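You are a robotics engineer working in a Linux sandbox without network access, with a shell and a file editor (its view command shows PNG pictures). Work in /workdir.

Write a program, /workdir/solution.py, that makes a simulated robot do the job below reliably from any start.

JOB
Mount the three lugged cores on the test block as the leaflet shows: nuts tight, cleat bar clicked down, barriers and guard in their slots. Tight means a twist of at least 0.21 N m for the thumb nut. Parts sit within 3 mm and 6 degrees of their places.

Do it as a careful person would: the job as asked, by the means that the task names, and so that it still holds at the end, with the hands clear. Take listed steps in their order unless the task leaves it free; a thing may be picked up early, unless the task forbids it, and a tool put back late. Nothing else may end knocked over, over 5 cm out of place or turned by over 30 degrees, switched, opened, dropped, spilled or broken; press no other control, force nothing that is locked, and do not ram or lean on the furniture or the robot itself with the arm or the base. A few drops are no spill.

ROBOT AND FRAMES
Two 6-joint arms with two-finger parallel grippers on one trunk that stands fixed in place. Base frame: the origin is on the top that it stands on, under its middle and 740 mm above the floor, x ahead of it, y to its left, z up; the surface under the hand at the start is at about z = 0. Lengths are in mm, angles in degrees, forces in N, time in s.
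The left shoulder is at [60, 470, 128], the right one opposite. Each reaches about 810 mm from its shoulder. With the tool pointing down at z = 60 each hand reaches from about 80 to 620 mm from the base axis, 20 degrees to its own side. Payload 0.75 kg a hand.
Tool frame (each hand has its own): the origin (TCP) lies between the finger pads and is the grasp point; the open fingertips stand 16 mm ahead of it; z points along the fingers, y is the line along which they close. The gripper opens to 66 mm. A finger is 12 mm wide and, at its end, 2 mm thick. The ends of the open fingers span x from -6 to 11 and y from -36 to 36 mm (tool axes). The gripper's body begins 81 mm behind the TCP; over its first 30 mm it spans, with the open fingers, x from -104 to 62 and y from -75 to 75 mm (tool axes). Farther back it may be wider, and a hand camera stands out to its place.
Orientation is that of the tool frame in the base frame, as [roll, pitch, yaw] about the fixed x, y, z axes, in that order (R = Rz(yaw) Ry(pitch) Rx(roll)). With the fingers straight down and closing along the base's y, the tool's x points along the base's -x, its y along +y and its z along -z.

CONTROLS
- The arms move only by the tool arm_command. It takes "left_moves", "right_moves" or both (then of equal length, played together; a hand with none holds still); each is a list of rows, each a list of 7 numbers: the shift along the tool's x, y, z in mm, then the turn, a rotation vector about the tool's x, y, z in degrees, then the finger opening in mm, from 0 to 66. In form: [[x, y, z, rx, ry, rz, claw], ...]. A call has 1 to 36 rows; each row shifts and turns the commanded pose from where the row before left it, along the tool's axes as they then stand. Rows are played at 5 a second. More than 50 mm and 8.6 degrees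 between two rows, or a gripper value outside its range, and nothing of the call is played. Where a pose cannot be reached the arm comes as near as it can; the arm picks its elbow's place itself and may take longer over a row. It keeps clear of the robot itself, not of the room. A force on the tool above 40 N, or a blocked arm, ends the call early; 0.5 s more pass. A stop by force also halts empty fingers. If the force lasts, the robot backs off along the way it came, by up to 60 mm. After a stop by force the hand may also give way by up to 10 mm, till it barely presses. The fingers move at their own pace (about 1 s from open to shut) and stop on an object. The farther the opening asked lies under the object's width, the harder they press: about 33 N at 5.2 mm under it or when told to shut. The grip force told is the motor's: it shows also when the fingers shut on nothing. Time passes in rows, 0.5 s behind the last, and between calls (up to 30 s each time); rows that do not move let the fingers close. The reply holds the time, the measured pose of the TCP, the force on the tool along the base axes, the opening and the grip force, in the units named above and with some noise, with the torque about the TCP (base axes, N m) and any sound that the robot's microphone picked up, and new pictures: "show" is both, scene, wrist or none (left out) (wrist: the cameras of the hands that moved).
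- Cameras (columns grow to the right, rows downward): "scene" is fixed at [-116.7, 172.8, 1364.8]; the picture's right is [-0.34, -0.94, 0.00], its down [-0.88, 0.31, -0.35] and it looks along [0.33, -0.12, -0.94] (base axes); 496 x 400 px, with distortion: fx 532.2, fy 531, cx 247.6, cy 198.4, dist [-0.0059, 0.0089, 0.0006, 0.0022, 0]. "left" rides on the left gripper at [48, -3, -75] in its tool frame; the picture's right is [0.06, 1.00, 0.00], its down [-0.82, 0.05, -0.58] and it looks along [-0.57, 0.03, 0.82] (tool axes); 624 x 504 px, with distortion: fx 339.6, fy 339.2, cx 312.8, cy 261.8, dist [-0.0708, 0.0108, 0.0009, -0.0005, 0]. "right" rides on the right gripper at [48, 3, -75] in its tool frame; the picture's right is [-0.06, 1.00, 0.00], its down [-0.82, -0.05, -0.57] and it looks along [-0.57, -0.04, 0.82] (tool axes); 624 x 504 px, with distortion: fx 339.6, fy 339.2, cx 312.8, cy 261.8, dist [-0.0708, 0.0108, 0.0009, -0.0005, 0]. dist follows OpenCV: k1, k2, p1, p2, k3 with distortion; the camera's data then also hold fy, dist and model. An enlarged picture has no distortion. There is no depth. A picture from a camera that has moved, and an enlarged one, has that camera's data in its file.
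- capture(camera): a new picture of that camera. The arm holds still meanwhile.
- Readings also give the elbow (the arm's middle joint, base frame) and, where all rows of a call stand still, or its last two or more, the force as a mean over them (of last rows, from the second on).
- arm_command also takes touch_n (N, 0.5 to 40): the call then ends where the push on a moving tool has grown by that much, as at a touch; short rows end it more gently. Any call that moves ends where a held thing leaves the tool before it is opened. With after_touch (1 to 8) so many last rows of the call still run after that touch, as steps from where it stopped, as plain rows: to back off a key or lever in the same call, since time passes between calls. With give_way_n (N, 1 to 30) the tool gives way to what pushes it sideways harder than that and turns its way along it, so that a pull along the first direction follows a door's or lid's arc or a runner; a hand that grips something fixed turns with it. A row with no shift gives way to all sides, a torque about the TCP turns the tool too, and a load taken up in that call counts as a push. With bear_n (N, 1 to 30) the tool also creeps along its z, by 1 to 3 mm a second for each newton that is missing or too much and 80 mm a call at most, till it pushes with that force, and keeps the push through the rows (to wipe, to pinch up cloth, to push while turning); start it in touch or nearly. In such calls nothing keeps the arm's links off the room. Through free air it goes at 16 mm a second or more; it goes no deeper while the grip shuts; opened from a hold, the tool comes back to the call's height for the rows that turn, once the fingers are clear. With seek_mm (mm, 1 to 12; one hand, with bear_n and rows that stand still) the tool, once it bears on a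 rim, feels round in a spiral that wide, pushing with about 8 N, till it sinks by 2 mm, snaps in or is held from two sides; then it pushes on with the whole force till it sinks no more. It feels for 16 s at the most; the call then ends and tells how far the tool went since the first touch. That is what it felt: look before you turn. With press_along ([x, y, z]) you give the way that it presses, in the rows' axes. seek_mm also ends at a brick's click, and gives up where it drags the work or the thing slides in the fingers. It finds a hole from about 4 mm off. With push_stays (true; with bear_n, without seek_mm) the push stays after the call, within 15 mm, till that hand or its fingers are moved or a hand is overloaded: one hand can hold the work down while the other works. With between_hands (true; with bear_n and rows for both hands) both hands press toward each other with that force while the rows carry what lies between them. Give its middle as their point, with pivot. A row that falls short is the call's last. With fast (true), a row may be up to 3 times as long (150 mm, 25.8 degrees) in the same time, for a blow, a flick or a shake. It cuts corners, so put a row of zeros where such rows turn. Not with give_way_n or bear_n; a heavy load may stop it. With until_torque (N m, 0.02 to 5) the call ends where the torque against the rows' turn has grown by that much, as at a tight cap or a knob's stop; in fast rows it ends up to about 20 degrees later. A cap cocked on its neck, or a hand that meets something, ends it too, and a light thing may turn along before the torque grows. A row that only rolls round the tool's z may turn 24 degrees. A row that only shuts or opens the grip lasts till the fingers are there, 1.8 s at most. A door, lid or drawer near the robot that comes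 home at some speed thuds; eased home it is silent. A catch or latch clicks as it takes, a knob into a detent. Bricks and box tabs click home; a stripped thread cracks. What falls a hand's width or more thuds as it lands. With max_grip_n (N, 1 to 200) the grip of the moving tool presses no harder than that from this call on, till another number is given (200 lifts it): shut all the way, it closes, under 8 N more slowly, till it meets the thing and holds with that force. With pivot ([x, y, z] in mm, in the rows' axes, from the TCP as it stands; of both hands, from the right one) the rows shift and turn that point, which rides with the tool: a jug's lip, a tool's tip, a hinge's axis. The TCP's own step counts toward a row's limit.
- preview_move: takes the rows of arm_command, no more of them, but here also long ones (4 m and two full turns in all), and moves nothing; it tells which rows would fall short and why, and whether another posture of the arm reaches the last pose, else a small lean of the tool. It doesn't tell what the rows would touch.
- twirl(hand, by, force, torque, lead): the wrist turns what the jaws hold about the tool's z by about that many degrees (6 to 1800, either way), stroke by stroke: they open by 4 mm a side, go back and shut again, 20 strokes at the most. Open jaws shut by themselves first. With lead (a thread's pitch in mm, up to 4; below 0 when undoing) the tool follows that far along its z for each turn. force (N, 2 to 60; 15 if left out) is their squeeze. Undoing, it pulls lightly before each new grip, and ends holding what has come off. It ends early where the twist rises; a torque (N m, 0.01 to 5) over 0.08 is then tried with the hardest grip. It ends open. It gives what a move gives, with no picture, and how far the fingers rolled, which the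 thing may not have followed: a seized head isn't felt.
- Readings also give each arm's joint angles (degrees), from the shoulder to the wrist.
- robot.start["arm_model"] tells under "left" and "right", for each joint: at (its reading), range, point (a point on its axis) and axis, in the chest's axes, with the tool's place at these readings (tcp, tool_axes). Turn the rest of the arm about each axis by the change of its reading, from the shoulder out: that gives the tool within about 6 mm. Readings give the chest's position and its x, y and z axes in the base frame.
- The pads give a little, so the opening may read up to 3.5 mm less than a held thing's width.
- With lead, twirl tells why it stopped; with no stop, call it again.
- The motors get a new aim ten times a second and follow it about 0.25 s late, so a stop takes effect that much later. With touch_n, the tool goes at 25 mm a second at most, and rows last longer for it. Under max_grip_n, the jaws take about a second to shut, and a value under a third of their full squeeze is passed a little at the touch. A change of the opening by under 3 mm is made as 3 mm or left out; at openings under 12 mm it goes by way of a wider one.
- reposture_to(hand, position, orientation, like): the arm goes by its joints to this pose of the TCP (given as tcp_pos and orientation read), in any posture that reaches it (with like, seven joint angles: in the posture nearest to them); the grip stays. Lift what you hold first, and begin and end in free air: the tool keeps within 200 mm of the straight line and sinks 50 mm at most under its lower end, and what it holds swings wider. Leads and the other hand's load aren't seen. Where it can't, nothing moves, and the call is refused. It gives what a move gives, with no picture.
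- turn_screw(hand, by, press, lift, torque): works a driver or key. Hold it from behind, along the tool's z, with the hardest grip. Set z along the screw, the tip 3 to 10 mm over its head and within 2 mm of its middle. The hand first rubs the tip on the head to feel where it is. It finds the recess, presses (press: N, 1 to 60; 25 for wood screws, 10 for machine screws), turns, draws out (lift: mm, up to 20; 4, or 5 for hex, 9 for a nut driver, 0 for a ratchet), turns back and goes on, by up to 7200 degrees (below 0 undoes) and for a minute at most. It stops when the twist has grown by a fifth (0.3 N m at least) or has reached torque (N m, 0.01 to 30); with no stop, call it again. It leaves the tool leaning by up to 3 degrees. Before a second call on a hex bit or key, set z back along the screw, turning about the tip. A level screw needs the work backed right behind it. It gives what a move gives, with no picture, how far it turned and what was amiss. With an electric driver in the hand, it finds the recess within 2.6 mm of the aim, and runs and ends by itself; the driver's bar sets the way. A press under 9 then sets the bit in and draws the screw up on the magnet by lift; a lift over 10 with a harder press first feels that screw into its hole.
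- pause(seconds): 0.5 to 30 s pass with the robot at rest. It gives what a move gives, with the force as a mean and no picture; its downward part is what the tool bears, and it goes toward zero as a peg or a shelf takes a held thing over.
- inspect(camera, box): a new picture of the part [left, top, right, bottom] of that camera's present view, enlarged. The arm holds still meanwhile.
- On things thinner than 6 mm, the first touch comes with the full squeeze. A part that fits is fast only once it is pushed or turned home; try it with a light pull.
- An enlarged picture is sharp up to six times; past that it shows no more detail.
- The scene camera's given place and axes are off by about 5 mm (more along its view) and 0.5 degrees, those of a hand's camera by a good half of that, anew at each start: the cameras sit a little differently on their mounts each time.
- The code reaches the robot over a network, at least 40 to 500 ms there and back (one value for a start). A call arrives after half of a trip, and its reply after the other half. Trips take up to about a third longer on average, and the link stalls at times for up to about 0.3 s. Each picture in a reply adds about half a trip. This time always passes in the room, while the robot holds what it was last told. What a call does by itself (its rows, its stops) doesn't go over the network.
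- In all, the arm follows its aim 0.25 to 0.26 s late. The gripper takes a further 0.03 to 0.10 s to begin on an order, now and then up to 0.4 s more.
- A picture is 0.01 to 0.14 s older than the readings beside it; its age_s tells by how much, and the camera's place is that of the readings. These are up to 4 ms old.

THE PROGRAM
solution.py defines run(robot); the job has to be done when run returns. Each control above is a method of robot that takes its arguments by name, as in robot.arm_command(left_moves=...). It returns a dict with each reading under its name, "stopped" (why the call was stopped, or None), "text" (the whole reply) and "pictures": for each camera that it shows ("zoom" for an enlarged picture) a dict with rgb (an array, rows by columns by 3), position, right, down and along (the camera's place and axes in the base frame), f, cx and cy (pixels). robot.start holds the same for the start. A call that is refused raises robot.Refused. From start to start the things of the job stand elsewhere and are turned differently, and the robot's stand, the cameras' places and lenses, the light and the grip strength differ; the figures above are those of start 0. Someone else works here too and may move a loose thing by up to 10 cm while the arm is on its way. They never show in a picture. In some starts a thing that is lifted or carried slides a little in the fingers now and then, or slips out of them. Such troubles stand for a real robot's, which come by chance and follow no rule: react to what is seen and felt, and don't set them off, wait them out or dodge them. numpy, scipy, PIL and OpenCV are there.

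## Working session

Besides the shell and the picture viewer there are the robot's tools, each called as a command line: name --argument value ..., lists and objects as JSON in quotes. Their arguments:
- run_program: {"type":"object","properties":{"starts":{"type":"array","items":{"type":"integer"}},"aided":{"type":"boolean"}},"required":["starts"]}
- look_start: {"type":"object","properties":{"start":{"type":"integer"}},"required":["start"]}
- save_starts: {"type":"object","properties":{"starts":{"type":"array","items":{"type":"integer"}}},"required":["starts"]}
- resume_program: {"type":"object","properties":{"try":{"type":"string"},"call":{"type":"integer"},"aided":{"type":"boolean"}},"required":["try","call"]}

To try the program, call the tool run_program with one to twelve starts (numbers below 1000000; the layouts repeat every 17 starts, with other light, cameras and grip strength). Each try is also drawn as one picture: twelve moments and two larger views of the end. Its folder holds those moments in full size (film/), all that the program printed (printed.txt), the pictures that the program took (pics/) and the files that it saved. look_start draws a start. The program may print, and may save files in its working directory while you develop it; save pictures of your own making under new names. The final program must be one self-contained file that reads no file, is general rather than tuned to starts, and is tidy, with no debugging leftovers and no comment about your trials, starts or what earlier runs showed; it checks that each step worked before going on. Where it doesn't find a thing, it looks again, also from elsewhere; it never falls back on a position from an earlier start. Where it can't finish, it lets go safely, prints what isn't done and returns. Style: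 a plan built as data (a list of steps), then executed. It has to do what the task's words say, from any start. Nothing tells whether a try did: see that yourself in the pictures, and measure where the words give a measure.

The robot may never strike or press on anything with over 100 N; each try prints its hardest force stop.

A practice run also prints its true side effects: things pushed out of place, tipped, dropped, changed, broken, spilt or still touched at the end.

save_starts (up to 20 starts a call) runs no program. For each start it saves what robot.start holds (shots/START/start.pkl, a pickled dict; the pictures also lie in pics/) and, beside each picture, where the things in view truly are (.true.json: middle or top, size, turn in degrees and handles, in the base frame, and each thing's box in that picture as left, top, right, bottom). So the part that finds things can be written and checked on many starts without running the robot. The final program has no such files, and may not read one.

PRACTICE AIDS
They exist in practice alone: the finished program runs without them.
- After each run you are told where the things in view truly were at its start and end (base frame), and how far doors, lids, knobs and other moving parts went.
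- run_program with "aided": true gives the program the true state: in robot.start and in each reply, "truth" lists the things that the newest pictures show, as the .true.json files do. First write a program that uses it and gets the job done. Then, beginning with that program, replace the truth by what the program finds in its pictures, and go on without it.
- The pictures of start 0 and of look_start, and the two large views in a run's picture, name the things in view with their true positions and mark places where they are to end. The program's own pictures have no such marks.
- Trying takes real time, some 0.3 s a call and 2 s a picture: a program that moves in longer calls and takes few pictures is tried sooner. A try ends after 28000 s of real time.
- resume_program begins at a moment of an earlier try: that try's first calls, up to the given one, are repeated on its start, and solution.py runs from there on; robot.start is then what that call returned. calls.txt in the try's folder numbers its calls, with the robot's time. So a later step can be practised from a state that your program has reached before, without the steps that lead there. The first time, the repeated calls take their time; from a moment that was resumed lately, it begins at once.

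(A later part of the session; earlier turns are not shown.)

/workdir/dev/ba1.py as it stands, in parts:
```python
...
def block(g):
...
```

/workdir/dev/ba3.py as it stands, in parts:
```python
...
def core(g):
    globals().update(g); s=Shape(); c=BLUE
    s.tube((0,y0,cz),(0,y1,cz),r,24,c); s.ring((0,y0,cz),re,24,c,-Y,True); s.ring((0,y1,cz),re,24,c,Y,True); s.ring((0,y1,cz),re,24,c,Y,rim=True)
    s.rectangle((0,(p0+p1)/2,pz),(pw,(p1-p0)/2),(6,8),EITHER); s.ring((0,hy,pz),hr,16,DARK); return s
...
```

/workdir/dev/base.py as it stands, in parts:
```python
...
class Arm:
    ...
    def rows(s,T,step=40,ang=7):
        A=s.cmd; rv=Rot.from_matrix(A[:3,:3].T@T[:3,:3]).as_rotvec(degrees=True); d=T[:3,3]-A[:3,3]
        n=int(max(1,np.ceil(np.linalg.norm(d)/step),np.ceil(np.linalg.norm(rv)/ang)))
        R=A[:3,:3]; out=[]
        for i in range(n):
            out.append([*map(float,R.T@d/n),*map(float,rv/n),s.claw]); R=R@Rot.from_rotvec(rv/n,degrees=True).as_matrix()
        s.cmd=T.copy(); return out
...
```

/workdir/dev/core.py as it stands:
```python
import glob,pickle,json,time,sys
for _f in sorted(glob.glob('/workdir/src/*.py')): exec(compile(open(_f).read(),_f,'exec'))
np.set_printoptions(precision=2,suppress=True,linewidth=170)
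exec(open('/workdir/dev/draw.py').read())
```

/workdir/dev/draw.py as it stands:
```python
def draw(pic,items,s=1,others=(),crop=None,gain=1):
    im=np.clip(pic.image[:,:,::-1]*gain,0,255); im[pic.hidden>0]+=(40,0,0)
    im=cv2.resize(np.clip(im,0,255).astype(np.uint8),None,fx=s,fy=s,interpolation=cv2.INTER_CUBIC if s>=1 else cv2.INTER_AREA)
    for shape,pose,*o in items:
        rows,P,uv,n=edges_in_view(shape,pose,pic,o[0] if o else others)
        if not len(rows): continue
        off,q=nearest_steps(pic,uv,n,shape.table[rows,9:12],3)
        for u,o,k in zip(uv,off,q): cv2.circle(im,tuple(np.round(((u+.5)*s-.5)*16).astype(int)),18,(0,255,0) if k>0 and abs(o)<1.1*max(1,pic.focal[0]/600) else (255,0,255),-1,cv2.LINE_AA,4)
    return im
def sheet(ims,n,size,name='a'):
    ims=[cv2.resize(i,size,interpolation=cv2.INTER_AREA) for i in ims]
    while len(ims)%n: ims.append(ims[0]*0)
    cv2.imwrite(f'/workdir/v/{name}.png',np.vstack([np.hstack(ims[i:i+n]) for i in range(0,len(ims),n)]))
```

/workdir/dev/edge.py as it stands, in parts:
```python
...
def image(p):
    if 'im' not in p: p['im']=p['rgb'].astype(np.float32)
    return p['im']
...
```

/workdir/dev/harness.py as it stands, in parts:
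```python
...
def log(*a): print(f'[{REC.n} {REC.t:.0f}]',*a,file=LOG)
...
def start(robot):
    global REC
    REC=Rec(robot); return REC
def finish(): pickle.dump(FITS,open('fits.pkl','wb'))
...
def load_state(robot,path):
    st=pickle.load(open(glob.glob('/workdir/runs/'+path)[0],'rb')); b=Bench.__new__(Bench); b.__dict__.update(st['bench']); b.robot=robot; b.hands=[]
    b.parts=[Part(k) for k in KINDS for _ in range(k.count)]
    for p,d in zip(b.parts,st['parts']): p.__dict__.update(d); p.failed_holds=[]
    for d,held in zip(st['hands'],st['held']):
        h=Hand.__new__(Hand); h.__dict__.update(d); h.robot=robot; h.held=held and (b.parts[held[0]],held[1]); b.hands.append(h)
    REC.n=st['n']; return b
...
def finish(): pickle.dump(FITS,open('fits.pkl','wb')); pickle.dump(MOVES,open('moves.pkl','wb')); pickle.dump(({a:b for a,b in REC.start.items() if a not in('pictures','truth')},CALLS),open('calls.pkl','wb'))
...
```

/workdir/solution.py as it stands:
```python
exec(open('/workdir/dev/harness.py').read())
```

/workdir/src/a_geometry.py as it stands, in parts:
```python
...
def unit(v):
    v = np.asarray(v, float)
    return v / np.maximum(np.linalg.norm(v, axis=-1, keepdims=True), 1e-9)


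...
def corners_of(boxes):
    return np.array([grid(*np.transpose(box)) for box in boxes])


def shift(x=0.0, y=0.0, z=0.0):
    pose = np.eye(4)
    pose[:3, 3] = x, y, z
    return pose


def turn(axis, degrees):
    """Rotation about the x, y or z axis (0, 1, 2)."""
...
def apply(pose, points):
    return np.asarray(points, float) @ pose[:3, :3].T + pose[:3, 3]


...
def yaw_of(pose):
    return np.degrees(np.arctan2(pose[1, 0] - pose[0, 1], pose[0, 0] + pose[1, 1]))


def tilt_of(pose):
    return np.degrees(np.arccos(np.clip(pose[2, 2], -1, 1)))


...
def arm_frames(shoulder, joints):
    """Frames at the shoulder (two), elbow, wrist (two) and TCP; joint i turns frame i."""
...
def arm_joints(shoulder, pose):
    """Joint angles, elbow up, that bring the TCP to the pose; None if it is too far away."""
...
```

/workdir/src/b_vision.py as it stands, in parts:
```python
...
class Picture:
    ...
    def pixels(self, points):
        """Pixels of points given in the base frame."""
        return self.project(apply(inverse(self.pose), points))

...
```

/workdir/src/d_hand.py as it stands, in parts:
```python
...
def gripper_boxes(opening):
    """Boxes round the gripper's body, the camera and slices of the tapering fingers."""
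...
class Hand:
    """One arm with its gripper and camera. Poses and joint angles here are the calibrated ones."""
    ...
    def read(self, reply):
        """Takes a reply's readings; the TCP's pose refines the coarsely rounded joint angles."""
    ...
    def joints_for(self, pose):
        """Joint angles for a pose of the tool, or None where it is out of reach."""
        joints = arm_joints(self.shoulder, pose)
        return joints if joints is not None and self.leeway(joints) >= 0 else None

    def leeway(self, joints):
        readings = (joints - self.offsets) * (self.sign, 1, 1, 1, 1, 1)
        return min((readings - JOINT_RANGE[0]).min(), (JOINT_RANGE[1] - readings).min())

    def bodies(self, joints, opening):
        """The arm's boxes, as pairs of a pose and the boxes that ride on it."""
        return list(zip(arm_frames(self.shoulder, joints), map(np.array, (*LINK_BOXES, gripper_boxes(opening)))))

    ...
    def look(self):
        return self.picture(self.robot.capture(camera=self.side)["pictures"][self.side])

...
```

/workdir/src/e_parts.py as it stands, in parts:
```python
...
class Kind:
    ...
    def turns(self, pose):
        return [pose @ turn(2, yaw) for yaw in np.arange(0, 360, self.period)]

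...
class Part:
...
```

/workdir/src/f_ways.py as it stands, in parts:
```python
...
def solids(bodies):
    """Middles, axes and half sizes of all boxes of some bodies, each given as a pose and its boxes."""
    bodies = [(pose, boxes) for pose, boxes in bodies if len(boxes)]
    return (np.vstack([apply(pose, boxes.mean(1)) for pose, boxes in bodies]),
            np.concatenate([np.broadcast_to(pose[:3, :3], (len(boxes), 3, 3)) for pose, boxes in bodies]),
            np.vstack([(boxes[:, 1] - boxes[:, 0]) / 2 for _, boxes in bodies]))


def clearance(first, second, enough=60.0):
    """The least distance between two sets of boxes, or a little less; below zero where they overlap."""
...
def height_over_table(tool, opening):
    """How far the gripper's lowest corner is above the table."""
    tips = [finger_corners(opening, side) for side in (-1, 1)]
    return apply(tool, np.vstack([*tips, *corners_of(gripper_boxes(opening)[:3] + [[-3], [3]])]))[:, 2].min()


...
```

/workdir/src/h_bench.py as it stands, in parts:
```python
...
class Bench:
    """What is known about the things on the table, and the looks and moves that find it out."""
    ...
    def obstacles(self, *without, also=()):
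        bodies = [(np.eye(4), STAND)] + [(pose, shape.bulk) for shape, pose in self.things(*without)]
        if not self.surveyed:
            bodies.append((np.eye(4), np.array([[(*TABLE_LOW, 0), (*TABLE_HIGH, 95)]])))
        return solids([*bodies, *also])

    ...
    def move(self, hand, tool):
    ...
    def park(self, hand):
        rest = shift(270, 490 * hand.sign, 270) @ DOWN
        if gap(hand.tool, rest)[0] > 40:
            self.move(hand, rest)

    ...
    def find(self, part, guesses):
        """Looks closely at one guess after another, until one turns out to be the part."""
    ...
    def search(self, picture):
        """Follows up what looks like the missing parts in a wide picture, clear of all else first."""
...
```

```bash
cd /workdir; cat > dev/off.py <<'E'
"""offline bench from a state file"""
exec(open('/workdir/dev/core.py').read())
def P(T): return 'None' if T is None else '(%.0f %.0f %.0f | %.0f t%.0f)'%(*T[:3,3],yaw_of(T),tilt_of(T))
def TW(t): return '('+' '.join('%.1f'%x for x in t)+')'
def load(path):
    st=pickle.load(open(glob.glob('/workdir/runs/'+path)[0],'rb')); b=Bench.__new__(Bench); b.__dict__.update(st['bench']); b.robot=None; b.hands=[]
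    b.parts=[Part(k) for k in KINDS for _ in range(k.count)]
    for p,d in zip(b.parts,st['parts']): p.__dict__.update(d); p.failed_holds=[]
    for d,held in zip(st['hands'],st['held']):
        h=Hand.__new__(Hand); h.__dict__.update(d); h.robot=None; h.held=held and (b.parts[held[0]],held[1]); b.hands.append(h)
    return b
def why(hand,grasp,place,obstacles,lift=None):
    lift=LIFT if lift is None else lift
    tool=place@grasp.pose
    ps=[arm_joints(hand.shoulder,shift(z=h)@tool) for h in (0,lift)]
    if any(j is None for j in ps): return 'far'
    for k,j in enumerate(ps):
        if hand.leeway(j)<0:
            r=(j-hand.offsets)*(hand.sign,1,1,1,1,1); lw=np.minimum(r-JOINT_RANGE[0],JOINT_RANGE[1]-r)
            return 'joint%d@%d'%(lw.argmin(),k)
    if height_over_table(tool,grasp.width)<1: return 'table'
    op=min(grasp.width+8,OPEN); arms=[hand.bodies(j,op) for j in ps]
    if min(clearance(solids(a[2:]),obstacles) for a in arms)<=0: return 'obst'
    if min(clearance(solids(a[4:]),solids(a[:2]))-22 for a in arms)<=0: return 'self'
    if height_over_table(tool,op)<=.5: return 'table2'
    return 'ok'
E
cat > /tmp/t1.py <<'E'
exec(open('/workdir/dev/off.py').read())
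from collections import Counter
for run,st,kind in (('034_start6',1,CORES['yellow']),('034_start7',2,CORES['blue']),('034_start10',3,NUT)):
    b=load(f'{run}/state_{st}.pkl'); print(run,'block',P(b.block))
    for p in b.parts: print('   ',p.kind.name,P(p.pose),p.mounted)
    for part in b.parts:
        if part.kind is kind and not part.mounted:
            ob=b.obstacles(part)
            for h in b.hands:
                print(' pick',P(part.pose),h.side,Counter(why(h,g,t,ob) for g in kind.grasps for t in kind.turns(part.pose)))
    place=b.block@PLAN[st].place@shift(z=PLAN[st].above)
    for h in b.hands: print(' drop',h.side,Counter(why(h,g,t,ob) for g in kind.grasps for t in kind.turns(place)))
E
python3 /tmp/t1.py 2>&1 | head -c 5000
```

```text
034_start6 block (326 -98 0 | -90 t0)
    guard (487 114 0 | 96 t0) False
    holder (395 -348 -1 | 87 t1) False
    barrier (393 -378 10 | 87 t1) False
    barrier (396 -318 11 | 87 t1) False
    cleat bar (338 -242 -1 | 1 t0) False
    red core (309 -23 32 | -90 t0) True
    yellow core (117 -70 -2 | -159 t0) False
    blue core (289 131 -0 | -112 t0) False
    thumb nut (121 -269 -1 | -1 t0) False
    thumb nut (247 -331 -1 | 4 t0) False
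    thumb nut (492 -156 -0 | -6 t0) False
 pick (117 -70 -2 | -159 t0) left Counter({'joint0@0': 43, 'far': 27, 'joint5@0': 7, 'table': 1})
 pick (117 -70 -2 | -159 t0) right Counter({'joint0@0': 54, 'table': 24})
 drop left Counter({'far': 59, 'obst': 10, 'ok': 5, 'joint0@0': 3, 'joint2@1': 1})
 drop right Counter({'ok': 56, 'obst': 22})
034_start7 block (324 105 0 | -89 t0)
    guard (483 509 -3 | 159 t1) False
    holder (357 -116 -1 | 103 t0) False
    barrier (364 -145 11 | 103 t0) False
    barrier (350 -86 12 | 103 t0) False
    cleat bar (152 -308 -1 | 134 t0) False
    red core (306 180 32 | -89 t1) True
    yellow core (306 105 32 | -89 t0) True
    blue core (200 177 0 | -8 t0) False
    thumb nut (196 -175 -0 | 0 t0) False
    thumb nut (457 -242 -0 | -0 t0) False
    thumb nut (144 79 -1 | -0 t0) False
 pick (200 177 0 | -8 t0) left Counter({'obst': 36, 'table': 28, 'joint0@0': 12, 'joint4@0': 2})
 pick (200 177 0 | -8 t0) right Counter({'far': 56, 'joint0@0': 7, 'table': 6, 'joint5@0': 4, 'obst': 3, 'joint2@1': 1, 'joint5@1': 1})
 drop left Counter({'ok': 51, 'obst': 13, 'far': 7, 'joint0@0': 6, 'joint2@1': 1})
 drop right Counter({'ok': 30, 'far': 28, 'obst': 17, 'joint2@1': 2, 'joint0@0': 1})
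034_start10 block (228 -99 0 | -90 t0)
    guard (410 198 -0 | 72 t0) False
    holder (281 -331 0 | 95 t1) False
    barrier (284 -360 12 | 95 t0) False
    barrier (278 -300 13 | 95 t0) False
    cleat bar (389 -499 2 | 134 t1) False
    red core (210 -24 32 | -90 t0) True
    yellow core (210 -99 32 | -90 t0) True
    blue core (210 -174 32 | -90 t0) True
    thumb nut (36 -332 -1 | -2 t0) False
    thumb nut (14 -116 -1 | -4 t0) False
    thumb nut (81 -46 -1 | -4 t0) False
 pick (36 -332 -1 | -2 t0) left Counter({'far': 360})
 pick (36 -332 -1 | -2 t0) right Counter({'joint0@0': 282, 'obst': 44, 'joint2@0': 34})
 pick (14 -116 -1 | -4 t0) left Counter({'far': 199, 'joint0@0': 161})
 pick (14 -116 -1 | -4 t0) right Counter({'joint0@0': 352, 'obst': 5, 'joint3@0': 3})
 pick (81 -46 -1 | -4 t0) left Counter({'joint0@0': 273, 'far': 58, 'obst': 29})
 pick (81 -46 -1 | -4 t0) right Counter({'joint0@0': 311, 'obst': 47, 'joint3@0': 2})
 drop left Counter({'ok': 135, 'far': 106, 'obst': 79, 'joint0@0': 34, 'joint5@0': 4, 'joint2@1': 2})
 drop right Counter({'ok': 176, 'obst': 95, 'far': 45, 'joint0@0': 32, 'joint5@0': 8, 'joint4@1': 4})
```

```bash
cd /workdir; ls runs | sed 's/_start.*//' | sort -u | tr '\n' ' '; echo; grep -h -i "posture\|itself\|lean" runs/0[01]*/printed.txt 2>/dev/null | cut -c1-420 | sed 's/[0-9.-]\+/N/g' | sort | uniq -c | sort -rn | head -12; python3 - <<'E'
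import pickle
s=pickle.load(open('/workdir/shots/0/start.pkl','rb'))
am=s['arm_model']; print(am['right'])
E
for i in $(seq 0 16); do python3 - $i <<'E'
import json,sys
i=sys.argv[1]
t=json.load(open(f'/workdir/shots/{i}/pics/000_scene.true.json'))['things']
print(i,' '.join('%s(%d,%d|%d)'%(x['name'].split()[-1][:4],*x['centre'][:2],x['yaw']) for x in t if 'barrier' not in x['name'] and 'leaf' not in x['name']))
E
done
```

```text
002 003 004 005 006 007 008 009 010 011 012 013 014 015 016 017 018 019 020 021 022 023 024 025 026 027 028 029 030 031 032 033 034 
      1 {'stopped': None, 'text': "left hand would fall short: row N, N (row N: the arm would meet the robot's body; short by N mm and N degrees; no clear posture reaches the last pose from here)", 'left hand would fall short': "row N, N (row N: the arm would meet the robot's body; short by N mm and N degrees; no clear posture reaches the last pose from here)", 'truth': [{'name': 'lugged core', 'centre': [N, N
{'at': [50.29, 7.16, 0.0, 79.96, 0.06, 94.02, 49.86], 'range': [[-175.0, 175.0], [-104.0, 70.0], [0.0, 0.0], [2.0, 178.0], [-175.0, 175.0], [-105.0, 126.0], [-175.0, 175.0]], 'point': [[60.0, -470.0, -48.0], [60.0, -470.0, 0.0], [60.0, -470.0, 0.0], [121.6, -395.8, 290.3], [249.3, -242.1, 300.3], [313.1, -165.3, 305.4], [311.7, -166.8, 200.7]], 'axis': [[0.0, 0.0, 1.0], [-0.7692, 0.639, 0.0], [0.0, 0.0, 0.0], [-0.7692, 0.639, 0.0], [0.6382, 0.7683, 0.0503], [-0.7693, 0.6389, 0.001], [-0.0134, -0.0145, -0.9998]], 'slides': [False, False, False, False, False, False, False], 'tcp': [310.5, -168.2, 105.7], 'tool_axes': [[-0.9999, -0.0065, 0.0127], [-0.0067, 0.9999, -0.0144], [-0.0126, -0.0145, -0.9998]]}
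0 core(351,230|-73) core(132,240|-168) core(364,359|-110) guar(326,19|-170) nut(470,-98|-129) nut(316,-426|-156) nut(130,-335|-39) bar(480,-241|83) hold(374,-258|-66)
1 core(102,179|-82) core(292,276|-86) core(121,293|-63) guar(423,463|59) nut(467,117|-100) nut(427,-89|95) nut(201,-169|95) bar(461,-264|173) hold(278,-213|-88)
2 core(127,154|-88) core(375,256|-90) core(330,444|-110) guar(588,395|-141) nut(315,-120|155) nut(302,-317|-147) nut(230,-318|112) bar(444,-233|94) hold(345,-220|-92)
3 core(388,-152|-145) core(235,-220|60) core(226,-390|-2) guar(15,-216|92) nut(320,-25|-76) nut(27,117|-46) nut(354,378|-34) bar(420,206|-91) hold(68,288|87)
4 core(256,338|23) core(384,333|-174) core(464,-25|-7) guar(464,375|91) nut(174,6|-63) nut(203,-264|-3) nut(575,-252|14) bar(443,-231|-93) hold(309,-226|-100)
5 core(308,343|93) core(245,414|-87) core(206,521|-28) guar(465,565|-10) nut(288,-206|-70) nut(106,-94|140) nut(176,-145|93) bar(449,144|113) hold(264,-101|-77)
6 core(117,-71|-160) core(287,130|-113) core(141,217|-141) guar(485,112|96) nut(118,-270|-132) nut(244,-332|-119) nut(490,-160|18) bar(336,-243|1) hold(391,-350|-93)
7 core(482,135|-14) core(202,175|-9) core(409,277|60) guar(493,498|-22) nut(450,-250|-6) nut(191,-178|143) nut(144,77|9) bar(136,-302|-47) hold(353,-121|-78)
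8 core(370,201|-75) core(332,270|-95) core(207,412|133) guar(495,391|74) nut(204,-11|15) nut(162,-244|-93) nut(172,-149|83) bar(481,-97|71) hold(276,-242|-110)
9 core(502,-45|-14) core(132,189|-92) core(168,303|-106) guar(491,401|-109) nut(169,1|164) nut(269,-226|-24) nut(43,-243|-2) bar(469,-293|77) hold(365,-212|-92)
10 core(252,126|-53) core(116,271|40) core(251,280|-5) guar(408,197|-108) nut(78,-46|147) nut(34,-331|-93) nut(10,-115|70) bar(386,-501|134) hold(278,-331|-85)
11 core(302,289|-76) core(458,513|-108) core(133,91|54) guar(475,320|95) nut(161,-168|-142) nut(490,-70|51) nut(306,-252|137) bar(426,-353|179) hold(375,-150|-85)
12 core(131,214|-77) core(257,433|37) core(368,437|5) guar(481,299|-75) nut(398,-324|111) nut(413,-131|-28) nut(276,-395|149) bar(462,-271|-79) hold(230,-229|-61)
13 core(389,177|-105) core(488,36|-13) core(253,458|62) guar(477,410|-47) nut(268,177|-64) nut(261,-269|-146) nut(200,-399|43) bar(536,-330|-40) hold(375,-239|-95)
14 core(122,139|-13) core(486,531|77) core(241,406|-84) guar(464,269|100) nut(510,-32|-99) nut(332,-227|77) nut(132,-175|-173) bar(557,-247|60) hold(364,-77|-112)
15 core(488,52|-27) core(355,245|129) core(189,300|67) guar(489,349|91) nut(325,-177|97) nut(220,-301|156) nut(244,-195|-116) bar(499,-201|-109) hold(343,-311|-114)
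16 core(325,160|130) core(80,-73|-173) core(296,312|-76) guar(441,237|90) nut(467,-145|28) nut(146,-329|-71) nut(570,-342|-105) bar(472,-294|76) hold(296,-337|-99)
```

```bash
cd /workdir; ls runs/034_start10/film runs/034_start10/pics | head -30 | tr '\n' ' '; grep -l "preview_move" runs/*/solution.py dev/*.py | tr '\n' ' '
```

```text
runs/034_start10/film: 00_0s.png 01_43s.png 02_82s.png 03_105s.png 04_152s.png 05_225s.png 06_300s.png 07_404s.png 08_534s.png 09_549s.png 10_557s.png 11_562s.png  runs/034_start10/pics: 000_left.json 000_left.png 000_right.json 000_right.png 000_scene.json 000_scene.png 004_scene.json 004_scene.png 007_left.json 007_left.png 009_left.json 009_left.png 012_left.json 012_left.png 015_left.json runs/008_start19/solution.py runs/010_start0/solution.py runs/010_start10/solution.py runs/010_start3/solution.py runs/010_start9/solution.py runs/012_start7/solution.py runs/013_start8/solution.py 
```

View /workdir/runs/034_start10/film.png

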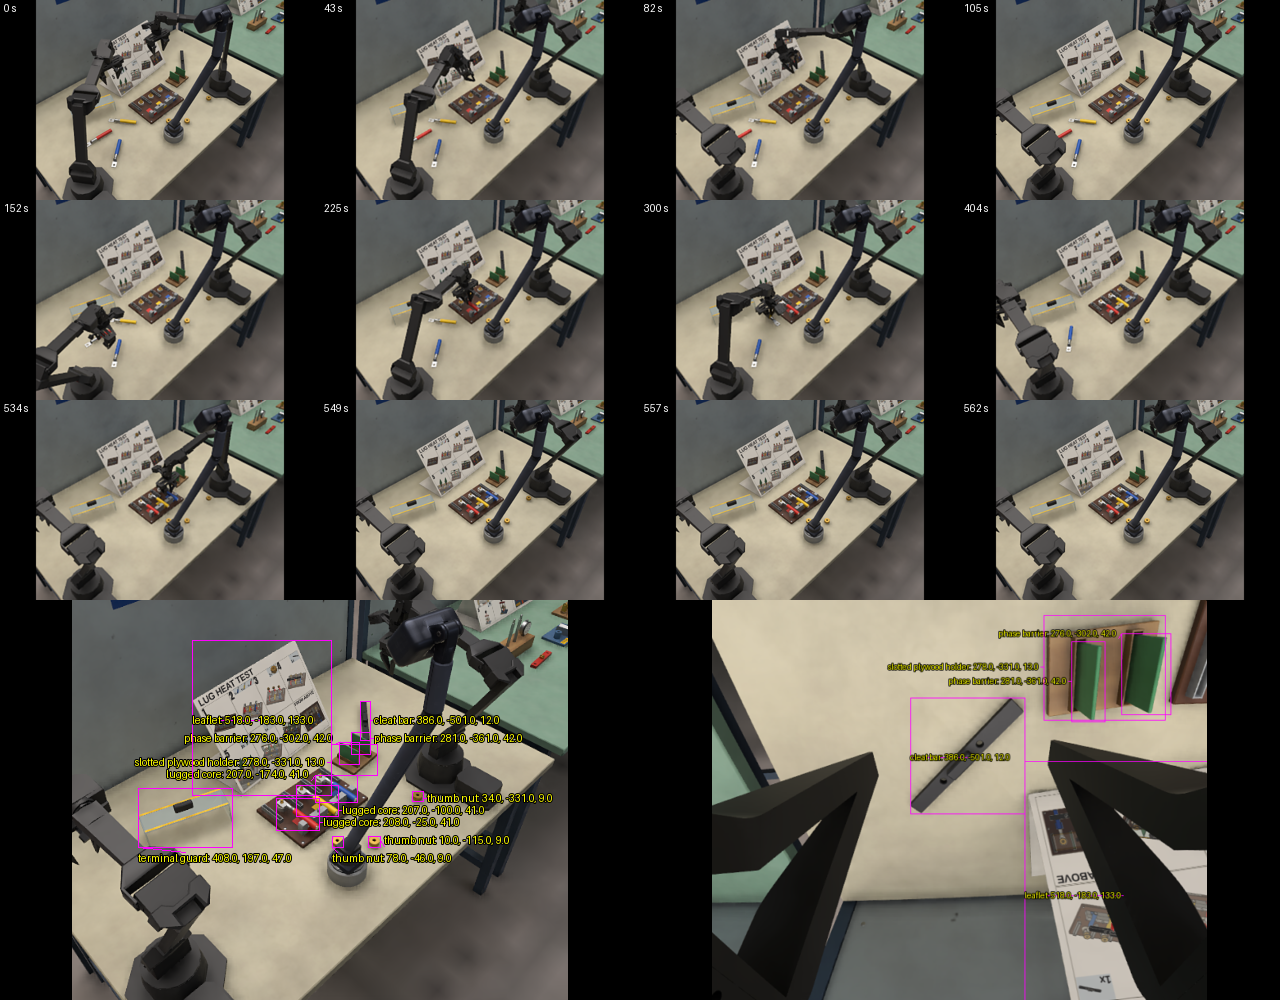

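```bash
cd /workdir; for r in 010_start10 012_start7 013_start8; do echo "== $r"; grep -n -B12 -A14 "preview_move" runs/$r/solution.py | head -60; head -c 2500 runs/$r/printed.txt; done | head -c 12000
```

```text
== 010_start10
10-        h.glide(shift(*q,260)@DOWN,30); jmove(h,shift(290,490*h.sign,260)@DOWN)
11-    r=robot.capture(camera='scene'); out['scene']=r['pictures']['scene']; out['truth']=r.get('truth'); out['joints']=[h.joints for h in H]
12-    out['wrist']=[robot.capture(camera=h.side)['pictures'][h.side] for h in H]
13-    lay=robot.start['left_tcp_pos']
14-    rng=np.random.default_rng(int(lay[0]*10)); h=H[rng.integers(2)]
15-    for _ in range(60):
16-        a=rng.uniform(-20,130); rad=rng.uniform(70,220)
17-        T=level(rad*np.cos(np.radians(a)),h.sign*rad*np.sin(np.radians(a)),rng.uniform(18,160),rng.uniform(-180,180))@DOWN@turn(1,rng.choice([0,0,-20,20]))
18-        q=h.joints_for(T)
19-        if q is None: continue
20-        mid=h.pose_at(np.r_[h.joints[:5]*.5+q[:5]*.5,q[5]*.5]); A=h.pose_at(h.readings+h.slack)
21-        path=[h.pose_at(j) for j in np.linspace(h.joints,q,8)[1:]]
22:        r=robot.preview_move(**{h.side+'_moves':[[*map(float,between(a,b)),66] for a,b in itertools.pairwise([A]+path)]})
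23-        out['pole'].append((h.side,T,path,r['text']))
24-    for trial in range(2):
25-        w=rng.uniform(20,45); rad=rng.uniform(330,480); base=level(60+rad*np.cos(np.radians(w)),h.sign*(470-rad*np.sin(np.radians(w))),135,rng.uniform(-60,60))@DOWN
26-        if base[0,3]>400: base[0,3]=400
27-        jmove(h,shift(z=60)@base); h.glide(base,10)
28-        for k in range(4):
29-            T=shift(*rng.normal(0,2,3))@base@turn(2,rng.normal(0,.5))
30-            for it in range(3):
31-                q0,s0=h.readings,h.slack; want=h.joints_for(T); h.follow([want]); out['servo'].append((h.side,it,q0,s0,want,h.readings,h.tool[:3,3]-T[:3,3]))
32-        h.glide(shift(z=60)@base,20)
33-    out['calls']=robot.calls; pickle.dump(out,open('log.pkl','wb'))
== 012_start7
6-def run(robot):
7-    H=[Hand(robot,s) for s in ('left','right')]; out={'start':robot.start,'pole':[]}
8-    for h in H:
9-        p=h.tool[:3,3]; d=p[:2]-h.shoulder[:2]; q=h.shoulder[:2]+unit(d)*min(260,np.linalg.norm(d))
10-        h.glide(shift(*q,260)@DOWN,30); jmove(h,shift(290,490*h.sign,260)@DOWN)
11-    r=robot.capture(camera='scene'); out['scene']=r['pictures']['scene']; out['truth']=r.get('truth'); out['joints']=[h.joints for h in H]
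12-    out['wrist']=[robot.capture(camera=h.side)['pictures'][h.side] for h in H]
13-    h=H[0]; jmove(h,shift(300,200,200)@DOWN); A=h.pose_at(h.readings+h.slack)
14-    for y in (-60,0,50,100,150,200,250,300):
15-        for z,yaw,lean,ly in ((18,0,0,0),(18,-90,0,0),(18,-180,0,0),(18,60,0,0),(100,0,0,0),(200,0,0,0),(18,0,20,0),(18,0,40,0),(18,-90,40,0),(18,-90,0,30),(18,-60,0,50)):
16-            Rm=turn(1,lean)@turn(0,-ly)@turn(2,yaw)@DOWN
17-            path=[shift(290,150,100)@turn(2,yaw/2)@DOWN,shift(250,y,z)@Rm]+[shift(250-10*k,y,z)@Rm for k in range(1,31)]
18:            r=robot.preview_move(left_moves=[[*map(float,between(a,b)),40] for a,b in itertools.pairwise([A]+path)])
19-            out['pole'].append((y,z,yaw,lean,ly,path,r['text']))
20-    pickle.dump(out,open('log.pkl','wb'))
== 013_start8
7-    H=[Hand(robot,s) for s in ('left','right')]; out={'start':robot.start,'pole':[]}
8-    for h in H:
9-        p=h.tool[:3,3]; d=p[:2]-h.shoulder[:2]; q=h.shoulder[:2]+unit(d)*min(260,np.linalg.norm(d))
10-        h.glide(shift(*q,260)@DOWN,30); jmove(h,shift(290,490*h.sign,260)@DOWN)
11-    r=robot.capture(camera='scene'); out['scene']=r['pictures']['scene']; out['truth']=r.get('truth'); out['joints']=[h.joints for h in H]
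12-    out['wrist']=[robot.capture(camera=h.side)['pictures'][h.side] for h in H]
13-    for h in H:
14-      A=h.pose_at(h.readings+h.slack)
15-      for q1,q2 in ((-90,160),(-70,150),(-50,130),(-20,130),(0,140),(10,100),(40,70),(-20,30),(-50,60),(-90,40)):
16-        for sg in (1,-1):
17-            q=np.array([0,q1,q2,0,70,0.]); Q=list(np.linspace(h.joints,q,4)[1:])+[q+[-h.sign*sg*w,0,0,0,0,0] for w in np.r_[25,50,np.arange(66,175,3.6)][:33]]
18-            path=[h.pose_at(j) for j in Q]
19:            r=robot.preview_move(**{h.side+'_moves':[[*map(float,between(a,b)),40] for a,b in itertools.pairwise([A]+path)]})
20-            out['pole'].append((h.side,q1,q2,sg,Q,r['text']))
21-    pickle.dump(out,open('log.pkl','wb'))
```

```bash
cd /workdir; python3 - <<'E' | head -c 9000
import pickle,re,numpy as np
o=pickle.load(open('runs/013_start8/log.pkl','rb'))
for side,q1,q2,sg,Q,t in o['pole']:
    if side!='left': continue
    m=re.search(r'row ([\d, ]+)',t); rows=[int(x) for x in m.group(1).replace(',',' ').split()] if m else []
    print(side,q1,q2,sg,'%.1f'%Q[rows[0]-1][0] if rows else '', len(rows), t[t.find('('):][:200])
o=pickle.load(open('runs/012_start7/log.pkl','rb'))
for y,z,yaw,lean,ly,path,t in o['pole']:
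    if y not in (50,100,300): continue
    m=re.search(r'row ([\d, ]+)',t); rows=[int(x) for x in m.group(1).replace(',',' ').split()] if m else []
    p=path[rows[0]-1] if rows else None
    w=p[:3,3]-200*p[:3,2] if rows else None
    print(y,z,yaw,lean,ly,'x=%.0f waist %.1f'%(p[0,3],np.degrees(np.arctan2(470-w[1],w[0]-60))) if rows else '', t[t.find('('):][:150])
E
```

```text
left -90 160 1 0.0 34 (row 3: the arm would meet the robot's body; short by 5.0 mm and 1.0 degrees; no clear posture reaches the last pose from here)
left -90 160 -1 0.0 34 (row 3: the arm would meet the robot's body; short by 5.0 mm and 1.0 degrees; no clear posture reaches the last pose from here)
left -70 150 1 -80.4 27 (row 10: the arm would meet the robot's body; short by 5.0 mm and 2.0 degrees; no clear posture reaches the last pose from here)
left -70 150 -1 69.6 30 (row 7: the arm would meet the robot's body; short by 8.0 mm and 4.0 degrees; no clear posture reaches the last pose from here)
left -50 130 1 -80.4 27 (row 10: the arm would meet the robot's body; short by 12.0 mm and 3.0 degrees; no clear posture reaches the last pose from here)
left -50 130 -1 69.6 30 (row 7: the arm would meet the robot's body; short by 14.0 mm and 4.0 degrees; no clear posture reaches the last pose from here)
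left -20 130 1 -80.4 27 (row 10: the arm would meet the robot's body; short by 14.0 mm and 3.0 degrees; no clear posture reaches the last pose from here)
left -20 130 -1 69.6 30 (row 7: the arm would meet the robot's body; short by 17.0 mm and 4.0 degrees; no clear posture reaches the last pose from here)
left 0 140 1 -80.4 27 (row 10: the arm would meet the robot's body; short by 9.0 mm and 3.0 degrees; no clear posture reaches the last pose from here)
left 0 140 -1 69.6 30 (row 7: the arm would meet the robot's body; short by 10.0 mm and 4.0 degrees; no clear posture reaches the last pose from here)
left 10 100 1 -80.4 27 (row 10: the arm would meet the robot's body; short by 23.0 mm and 3.0 degrees; no clear posture reaches the last pose from here)
left 10 100 -1 69.6 30 (row 7: the arm would meet the robot's body; short by 28.0 mm and 4.0 degrees; no clear posture reaches the last pose from here)
left 40 70 1 -80.4 27 (row 10: the arm would meet the robot's body; short by 32.0 mm and 3.0 degrees; no clear posture reaches the last pose from here)
left 40 70 -1 66.0 31 (row 6: the arm would meet the robot's body; short by 5.0 mm and 1.0 degrees; no clear posture reaches the last pose from here)
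left -20 30 1 -25.0 8 (row 4: the arm is stretched; short by 11.0 mm and 3.0 degrees; another posture of the arm reaches the last pose)
left -20 30 -1 50.0 2 (row 5: the arm would meet the robot's body; short by 31.0 mm and 8.0 degrees; another posture of the arm reaches the last pose)
left -50 60 1 -80.4 27 (row 10: the arm would meet the robot's body; short by 3.0 mm and 3.0 degrees; no clear posture reaches the last pose from here; it does with the tool turned by [-3.0, 0.0, -15.0] degrees about the ba
left -50 60 -1 69.6 30 (row 7: the arm would meet the robot's body; short by 4.0 mm and 4.0 degrees; no clear posture reaches the last pose from here; it does with the tool turned by [-3.0, 0.0, -15.0] degrees about the bas
left -90 40 1 0.0 34 (row 3: the arm would meet the robot's body; short by 191.0 mm and 27.0 degrees; no clear posture reaches the last pose from here; it does with the tool turned by [9.0, 12.0, 4.0] degrees about the ba
left -90 40 -1 0.0 34 (row 3: the arm would meet the robot's body; short by 191.0 mm and 27.0 degrees; no clear posture reaches the last pose from here; it does with the tool turned by [11.0, 9.0, 4.0] degrees about the ba
50 18 0 0 0 x=150 waist 77.9 (row 12: the arm would meet the robot's body; short by 11.0 mm and 0.0 degrees; no clear posture reaches the last pose from here)
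50 18 -90 0 0 x=150 waist 77.9 (row 12: the arm would meet the robot's body; short by 12.0 mm and 0.0 degrees; no clear posture reaches the last pose from here)
50 18 -180 0 0 x=150 waist 77.9 (row 12: the arm would meet the robot's body; short by 12.0 mm and 0.0 degrees; no clear posture reaches the last pose from here)
50 18 60 0 0 x=150 waist 77.9 (row 12: the arm would meet the robot's body; short by 11.0 mm and 0.0 degrees; no clear posture reaches the last pose from here)
50 100 0 0 0 x=150 waist 77.9 (row 12: the arm would meet the robot's body; short by 12.0 mm and 0.0 degrees; no clear posture reaches the last pose from here)
50 200 0 0 0 x=150 waist 77.9 (row 12: the arm would meet the robot's body; short by 13.0 mm and 0.0 degrees; no clear posture reaches the last pose from here)
50 18 0 20 0 x=80 waist 78.1 (row 19: the arm would meet the robot's body; short by 12.0 mm and 0.0 degrees; no clear posture reaches the last pose from here)
50 18 0 40 0 x=60 waist 73.0 (row 21: the arm would meet the robot's body; short by 5.0 mm and 0.0 degrees; no clear posture reaches the last pose from here)
50 18 -90 40 0 x=60 waist 73.0 (row 21: the arm would meet the robot's body; short by 9.0 mm and 0.0 degrees; no clear posture reaches the last pose from here)
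50 18 -90 0 30 x=130 waist 77.7 (row 14: the arm would meet the robot's body; short by 7.0 mm and 0.0 degrees; no clear posture reaches the last pose from here)
50 18 -60 0 50 x=120 waist 77.3 (row 15: the arm would meet the robot's body; short by 6.0 mm and 0.0 degrees; no clear posture reaches the last pose from here)
100 18 0 0 0 x=140 waist 77.8 (row 13: the arm would meet the robot's body; short by 8.0 mm and 0.0 degrees; no clear posture reaches the last pose from here)
100 18 -90 0 0 x=140 waist 77.8 (row 13: the arm would meet the robot's body; short by 9.0 mm and 0.0 degrees; no clear posture reaches the last pose from here)
100 18 -180 0 0 x=140 waist 77.8 (row 13: the arm would meet the robot's body; short by 10.0 mm and 0.0 degrees; no clear posture reaches the last pose from here)
100 18 60 0 0 x=140 waist 77.8 (row 13: the arm would meet the robot's body; short by 9.0 mm and 0.0 degrees; no clear posture reaches the last pose from here)
100 100 0 0 0 x=140 waist 77.8 (row 13: the arm would meet the robot's body; short by 11.0 mm and 0.0 degrees; no clear posture reaches the last pose from here)
100 200 0 0 0 x=140 waist 77.8 (row 13: the arm would meet the robot's body; short by 11.0 mm and 0.0 degrees; no clear posture reaches the last pose from here)
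100 18 0 20 0 x=70 waist 78.0 (row 20: the arm would meet the robot's body; short by 11.0 mm and 0.0 degrees; no clear posture reaches the last pose from here)
100 18 0 40 0 x=20 waist 76.5 (row 25: the arm would meet the robot's body; short by 6.0 mm and 0.0 degrees; no clear posture reaches the last pose from here)
100 18 -90 40 0 x=10 waist 78.0 (row 26: the arm would meet the robot's body; short by 12.0 mm and 0.0 degrees; no clear posture reaches the last pose from here)
100 18 -90 0 30 x=120 waist 77.5 (row 15: the arm would meet the robot's body; short by 7.0 mm and 0.0 degrees; no clear posture reaches the last pose from here)
100 18 -60 0 50 x=110 waist 77.0 (row 16: the arm would meet the robot's body; short by 3.0 mm and 0.0 degrees; no clear posture reaches the last pose from here)
300 18 0 0 0 x=100 waist 76.8 (row 17: the arm would meet the robot's body; short by 4.0 mm and 0.0 degrees; no clear posture reaches the last pose from here)
300 18 -90 0 0 x=100 waist 76.8 (row 17: the arm would meet the robot's body; short by 4.0 mm and 0.0 degrees; no clear posture reaches the last pose from here)
300 18 -180 0 0 x=100 waist 76.8 (row 17: the arm would meet the robot's body; short by 5.0 mm and 0.0 degrees; no clear posture reaches the last pose from here)
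300 18 60 0 0 x=90 waist 80.0 (row 18: the arm would meet the robot's body; short by 14.0 mm and 0.0 degrees; no clear posture reaches the last pose from here)
300 100 0 0 0 x=100 waist 76.8 (row 17: the arm would meet the robot's body; short by 5.0 mm and 0.0 degrees; no clear posture reaches the last pose from here)
300 200 0 0 0 x=100 waist 76.8 (row 17: the arm would meet the robot's body; short by 6.0 mm and 0.0 degrees; no clear posture reaches the last pose from here)
300 18 0 20 0 x=40 waist 74.1 (row 23: the arm would meet the robot's body; short by 10.0 mm and 0.0 degrees; no clear posture reaches the last pose from here)
300 18 0 40 0 x=40 waist 57.4 (row 23: the arm would meet the robot's body; short by 9.0 mm and 0.0 degrees; no clear posture reaches the last pose from here)
300 18 -90 40 0 x=-30 waist 77.2 (row 30: the arm would meet the robot's body; short by 4.0 mm and 0.0 degrees; no clear posture reaches the last pose from here; it does with the tool
300 18 -90 0 30 x=150 waist 37.9 (row 12: the arm would meet the robot's body; short by 8.0 mm and 0.0 degrees; no clear posture reaches the last pose from here)
300 18 -60 0 50 x=180 waist 8.0 (row 9: the arm would meet the robot's body; short by 7.0 mm and 0.0 degrees; no clear posture reaches the last pose from here)
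```

```bash
cd /workdir; grep -h ASIDE runs/03[34]_start*/log.txt | wc -l; for d in runs/03[34]_start*; do grep ASIDE $d/log.txt | awk -v d=$d '{print d,$NF}'; done | tr '\n' ';'; echo; cat dev/show.py dev/draw.py; ls runs/034_start9/film; python3 -c "
from PIL import Image; print(Image.open('/workdir/runs/034_start9/film/00_0s.png').size)"
```

```text
11
runs/033_start1 599;runs/033_start5 664;runs/033_start8 664;runs/034_start0 626;runs/034_start0 642;runs/034_start11 707;runs/034_start11 722;runs/034_start11 1000;runs/034_start11 1018;runs/034_start9 554;runs/034_start9 627;
from core import *
SH={k.name:k.shape for k in KINDS}; SH['block']=BLOCK
def load(run,n):
    d=pickle.load(open(f'{run}/p/{n}.pkl','rb')); p=Picture({**d['data'],'rgb':cv2.imdecode(d['jpg'],1)},d['table']); p.pose=d['pose']; p.hidden=cv2.imdecode(d['hidden'],0); p.d=d; return p
def rundir(r): return sorted(glob.glob(f'/workdir/runs/{r}'.replace('_','*_start')))[-1] if '_' in r else r
if __name__=='__main__':
    # show.py 014_0 52 54 ... [raw] [crop=x0,y0,x1,y1] [n=3]
    import os; os.system('rm -f /workdir/v/a.png'); ims=[]; opt=dict(a.split('=') for a in sys.argv if '=' in a)
    for a in sys.argv[1:]:
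        if '=' in a: continue
        if '_' in a: run=rundir(a); F=pickle.load(open(run+'/fits.pkl','rb')); continue
        p=load(run,int(a)); best={}
        for f in F:
            if f[0]==int(a) and f[1] in SH and (f[1] not in best or f[5]>=best[f[1]][5]): best[f[1]]=f
        s=float(opt.get('s',1)); im=draw(p,[] if 'raw' in opt else [(SH[f[1]],f[3],[(SH[o],T) for o,T in f[6] if o in SH]) for f in best.values()],s,gain=float(opt.get('gain',1.2)))
        if 'crop' in opt: x0,y0,x1,y1=[int(int(v)*s) for v in opt['crop'].split(',')]; im=im[y0:y1,x0:x1].copy()
        cv2.putText(im,a+' '+' '.join(f'{f[5]}/{f[4]}' for f in best.values()),(4,16),0,.5,(0,255,255),1); ims.append(im)
    n=int(opt.get('n',min(3,len(ims)))); z=float(opt.get('z',1)); sheet(ims,n,(int(ims[0].shape[1]*z),int(ims[0].shape[0]*z)))
def draw(pic,items,s=1,others=(),crop=None,gain=1):
    im=np.clip(pic.image[:,:,::-1]*gain,0,255); im[pic.hidden>0]+=(40,0,0)
    im=cv2.resize(np.clip(im,0,255).astype(np.uint8),None,fx=s,fy=s,interpolation=cv2.INTER_CUBIC if s>=1 else cv2.INTER_AREA)
    for shape,pose,*o in items:
        rows,P,uv,n=edges_in_view(shape,pose,pic,o[0] if o else others)
        if not len(rows): continue
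        off,q=nearest_steps(pic,uv,n,shape.table[rows,9:12],3)
        for u,o,k in zip(uv,off,q): cv2.circle(im,tuple(np.round(((u+.5)*s-.5)*16).astype(int)),18,(0,255,0) if k>0 and abs(o)<1.1*max(1,pic.focal[0]/600) else (255,0,255),-1,cv2.LINE_AA,4)
    return im
def sheet(ims,n,size,name='a'):
    ims=[cv2.resize(i,size,interpolation=cv2.INTER_AREA) for i in ims]
    while len(ims)%n: ims.append(ims[0]*0)
    cv2.imwrite(f'/workdir/v/{name}.png',np.vstack([np.hstack(ims[i:i+n]) for i in range(0,len(ims),n)]))
00_0s.png
01_61s.png
02_121s.png
03_212s.png
04_313s.png
05_456s.png
06_717s.png
07_856s.png
08_1064s.png
09_1276s.png
10_1519s.png
11_1759s.png
(640, 400)
```

```bash
cd /workdir; grep STATE runs/034_start9/log.txt | head -2; cat > solution.py <<'E'
exec(open('/workdir/dev/harness.py').read())
def run(robot):
    robot=start(robot); b=load_state(robot,'034_start9/state_0.pkl'); L,R=b.hands; out=[]
    try:
        b.park(L); b.park(R)
        cam=shift(290,130,215)@turn(2,90)@DOWN@turn(1,62)
        for cand in (shift(290,130,215)@turn(2,y)@DOWN@turn(1,p) for y in (90,-90) for p in (62,-62,100,-100)):
            e=cand@L.eye; log('cand',L.joints_for(cand),e[:3,3],e[:3,2])
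        cam=shift(290,120,215)@turn(2,-90)@DOWN@turn(1,62)
        for yaw in (0,90,180,-90):
            b.move(R,shift(290,-110,170)@turn(2,yaw*.97+50*0)@DOWN) if R.joints_for(shift(290,-110,170)@turn(2,yaw*.97)@DOWN) is not None else log('no',yaw)
            if yaw==0:
                best=None
                for y in (90,-90):
                    for p in (-62,-50,50,62,100,110):
                        c=shift(290,130,215)@turn(2,y)@DOWN@turn(1,p); e=c@L.eye; j=L.joints_for(c)
                        if j is not None:
                            s=e[:3,2]@unit(np.array([290,-110,240])-e[:3,3])
                            if best is None or s>best[0]: best=(s,c)
                log(best); b.move(L,best[1])
            p=L.look(); out.append((p.n,R.joints,R.width))
        pickle.dump(out,open('out.pkl','wb'))
    finally: finish()
E
```

```text
[30 98] STATE 0
[92 245] STATE 1
```

resume_program --try "034_start9" --call 30

```text
start 9: the program ran to its end; ended at 137 s after 11 calls; force stops 0; side effects: none; picture: runs/035_start9/film.png
truly, at the start (base frame, mm): lugged core middle [502.0, -45.0, 9.0], turned -14.0 degrees; lugged core middle [132.0, 189.0, 9.0], turned -92.0 degrees; lugged core middle [168.0, 303.0, 9.0], turned -106.0 degrees; phase barrier middle [367.0, -182.0, 42.0], turned -92.0 degrees; phase barrier middle [364.0, -242.0, 42.0], turned -92.0 degrees; terminal guard middle [491.0, 401.0, 47.0], turned -109.0 degrees; thumb nut middle [169.0, 1.0, 9.0], turned 164.0 degrees; thumb nut middle [269.0, -226.0, 9.0], turned -24.0 degrees; thumb nut middle [43.0, -243.0, 9.0], turned -2.0 degrees; cleat bar middle [469.0, -293.0, 12.0], turned 77.0 degrees; slotted plywood holder middle [365.0, -212.0,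 13.0], turned -92.0 degrees; leaflet middle [650.0, 20.0, 133.0], turned -90.0 degrees
truly, at the end (base frame, mm): lugged core middle [502.0, -45.0, 9.0], turned -14.0 degrees; lugged core middle [132.0, 189.0, 9.0], turned -92.0 degrees; lugged core middle [168.0, 303.0, 9.0], turned -106.0 degrees; phase barrier middle [367.0, -182.0, 42.0], turned -92.0 degrees; phase barrier middle [364.0, -242.0, 42.0], turned -92.0 degrees; terminal guard middle [491.0, 401.0, 47.0], turned -109.0 degrees; thumb nut middle [169.0, 1.0, 9.0], turned 164.0 degrees; thumb nut middle [269.0, -226.0, 9.0], turned -24.0 degrees; thumb nut middle [43.0, -243.0, 9.0], turned -2.0 degrees; cleat bar middle [469.0, -293.0, 12.0], turned 77.0 degrees; slotted plywood holder middle [365.0, -212.0, 13.0], turned -92.0 degrees; leaflet middle [650.0, 20.0, 133.0], turned -90.0 degrees
```

```bash
cd /workdir/dev; cat ../runs/035_start9/log.txt | cut -c1-160 | tail -5; cat > /tmp/t2.py <<'E'
import sys; sys.path.insert(0,'/workdir/dev')
from show import *
run='/workdir/runs/035_start9'; out=pickle.load(open(run+'/out.pkl','rb')); ims=[]
for n,q,w in out:
    p=load(run,n); im=cv2.resize(np.clip((p.image[:,:,::-1]/255)**.55*255,0,255).astype(np.uint8),None,fx=2,fy=2,interpolation=cv2.INTER_CUBIC)
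    T=arm_frames(np.array([60,-470,128.]),q)
    for pose,boxes,col in ((T[-1],gripper_boxes(w)[:3],(0,255,255)),(T[4],np.array(LINK_BOXES[4]),(255,255,0))):
        for c in corners_of(boxes):
            for i,j in itertools.combinations(range(8),2):
                if bin(i^j).count('1')==1:
                    uv=p.pixels(apply(pose,np.linspace(c[i],c[j],8))); cv2.polylines(im,[np.round(uv*2).astype(np.int32)],False,col,1,cv2.LINE_AA)
    ims.append(im[0:900,150:1100])
sheet(ims,2,(760,720))
E
python3 /tmp/t2.py && echo ok
```

```text
[31 106] cand None [289.93 191.92 158.35] [ 0.03 -0.71  0.71]
[32 111] (np.float64(0.9991930327601417), array([[ -0.  ,   1.  ,   0.  , 290.  ],
       [  0.47,   0.  ,  -0.88, 130.  ],
       [ -0.88,   0.  ,  -0.47, 215.  ],
       [  0.  ,   0.  ,   0.  ,   1.  ]]))
ok
```

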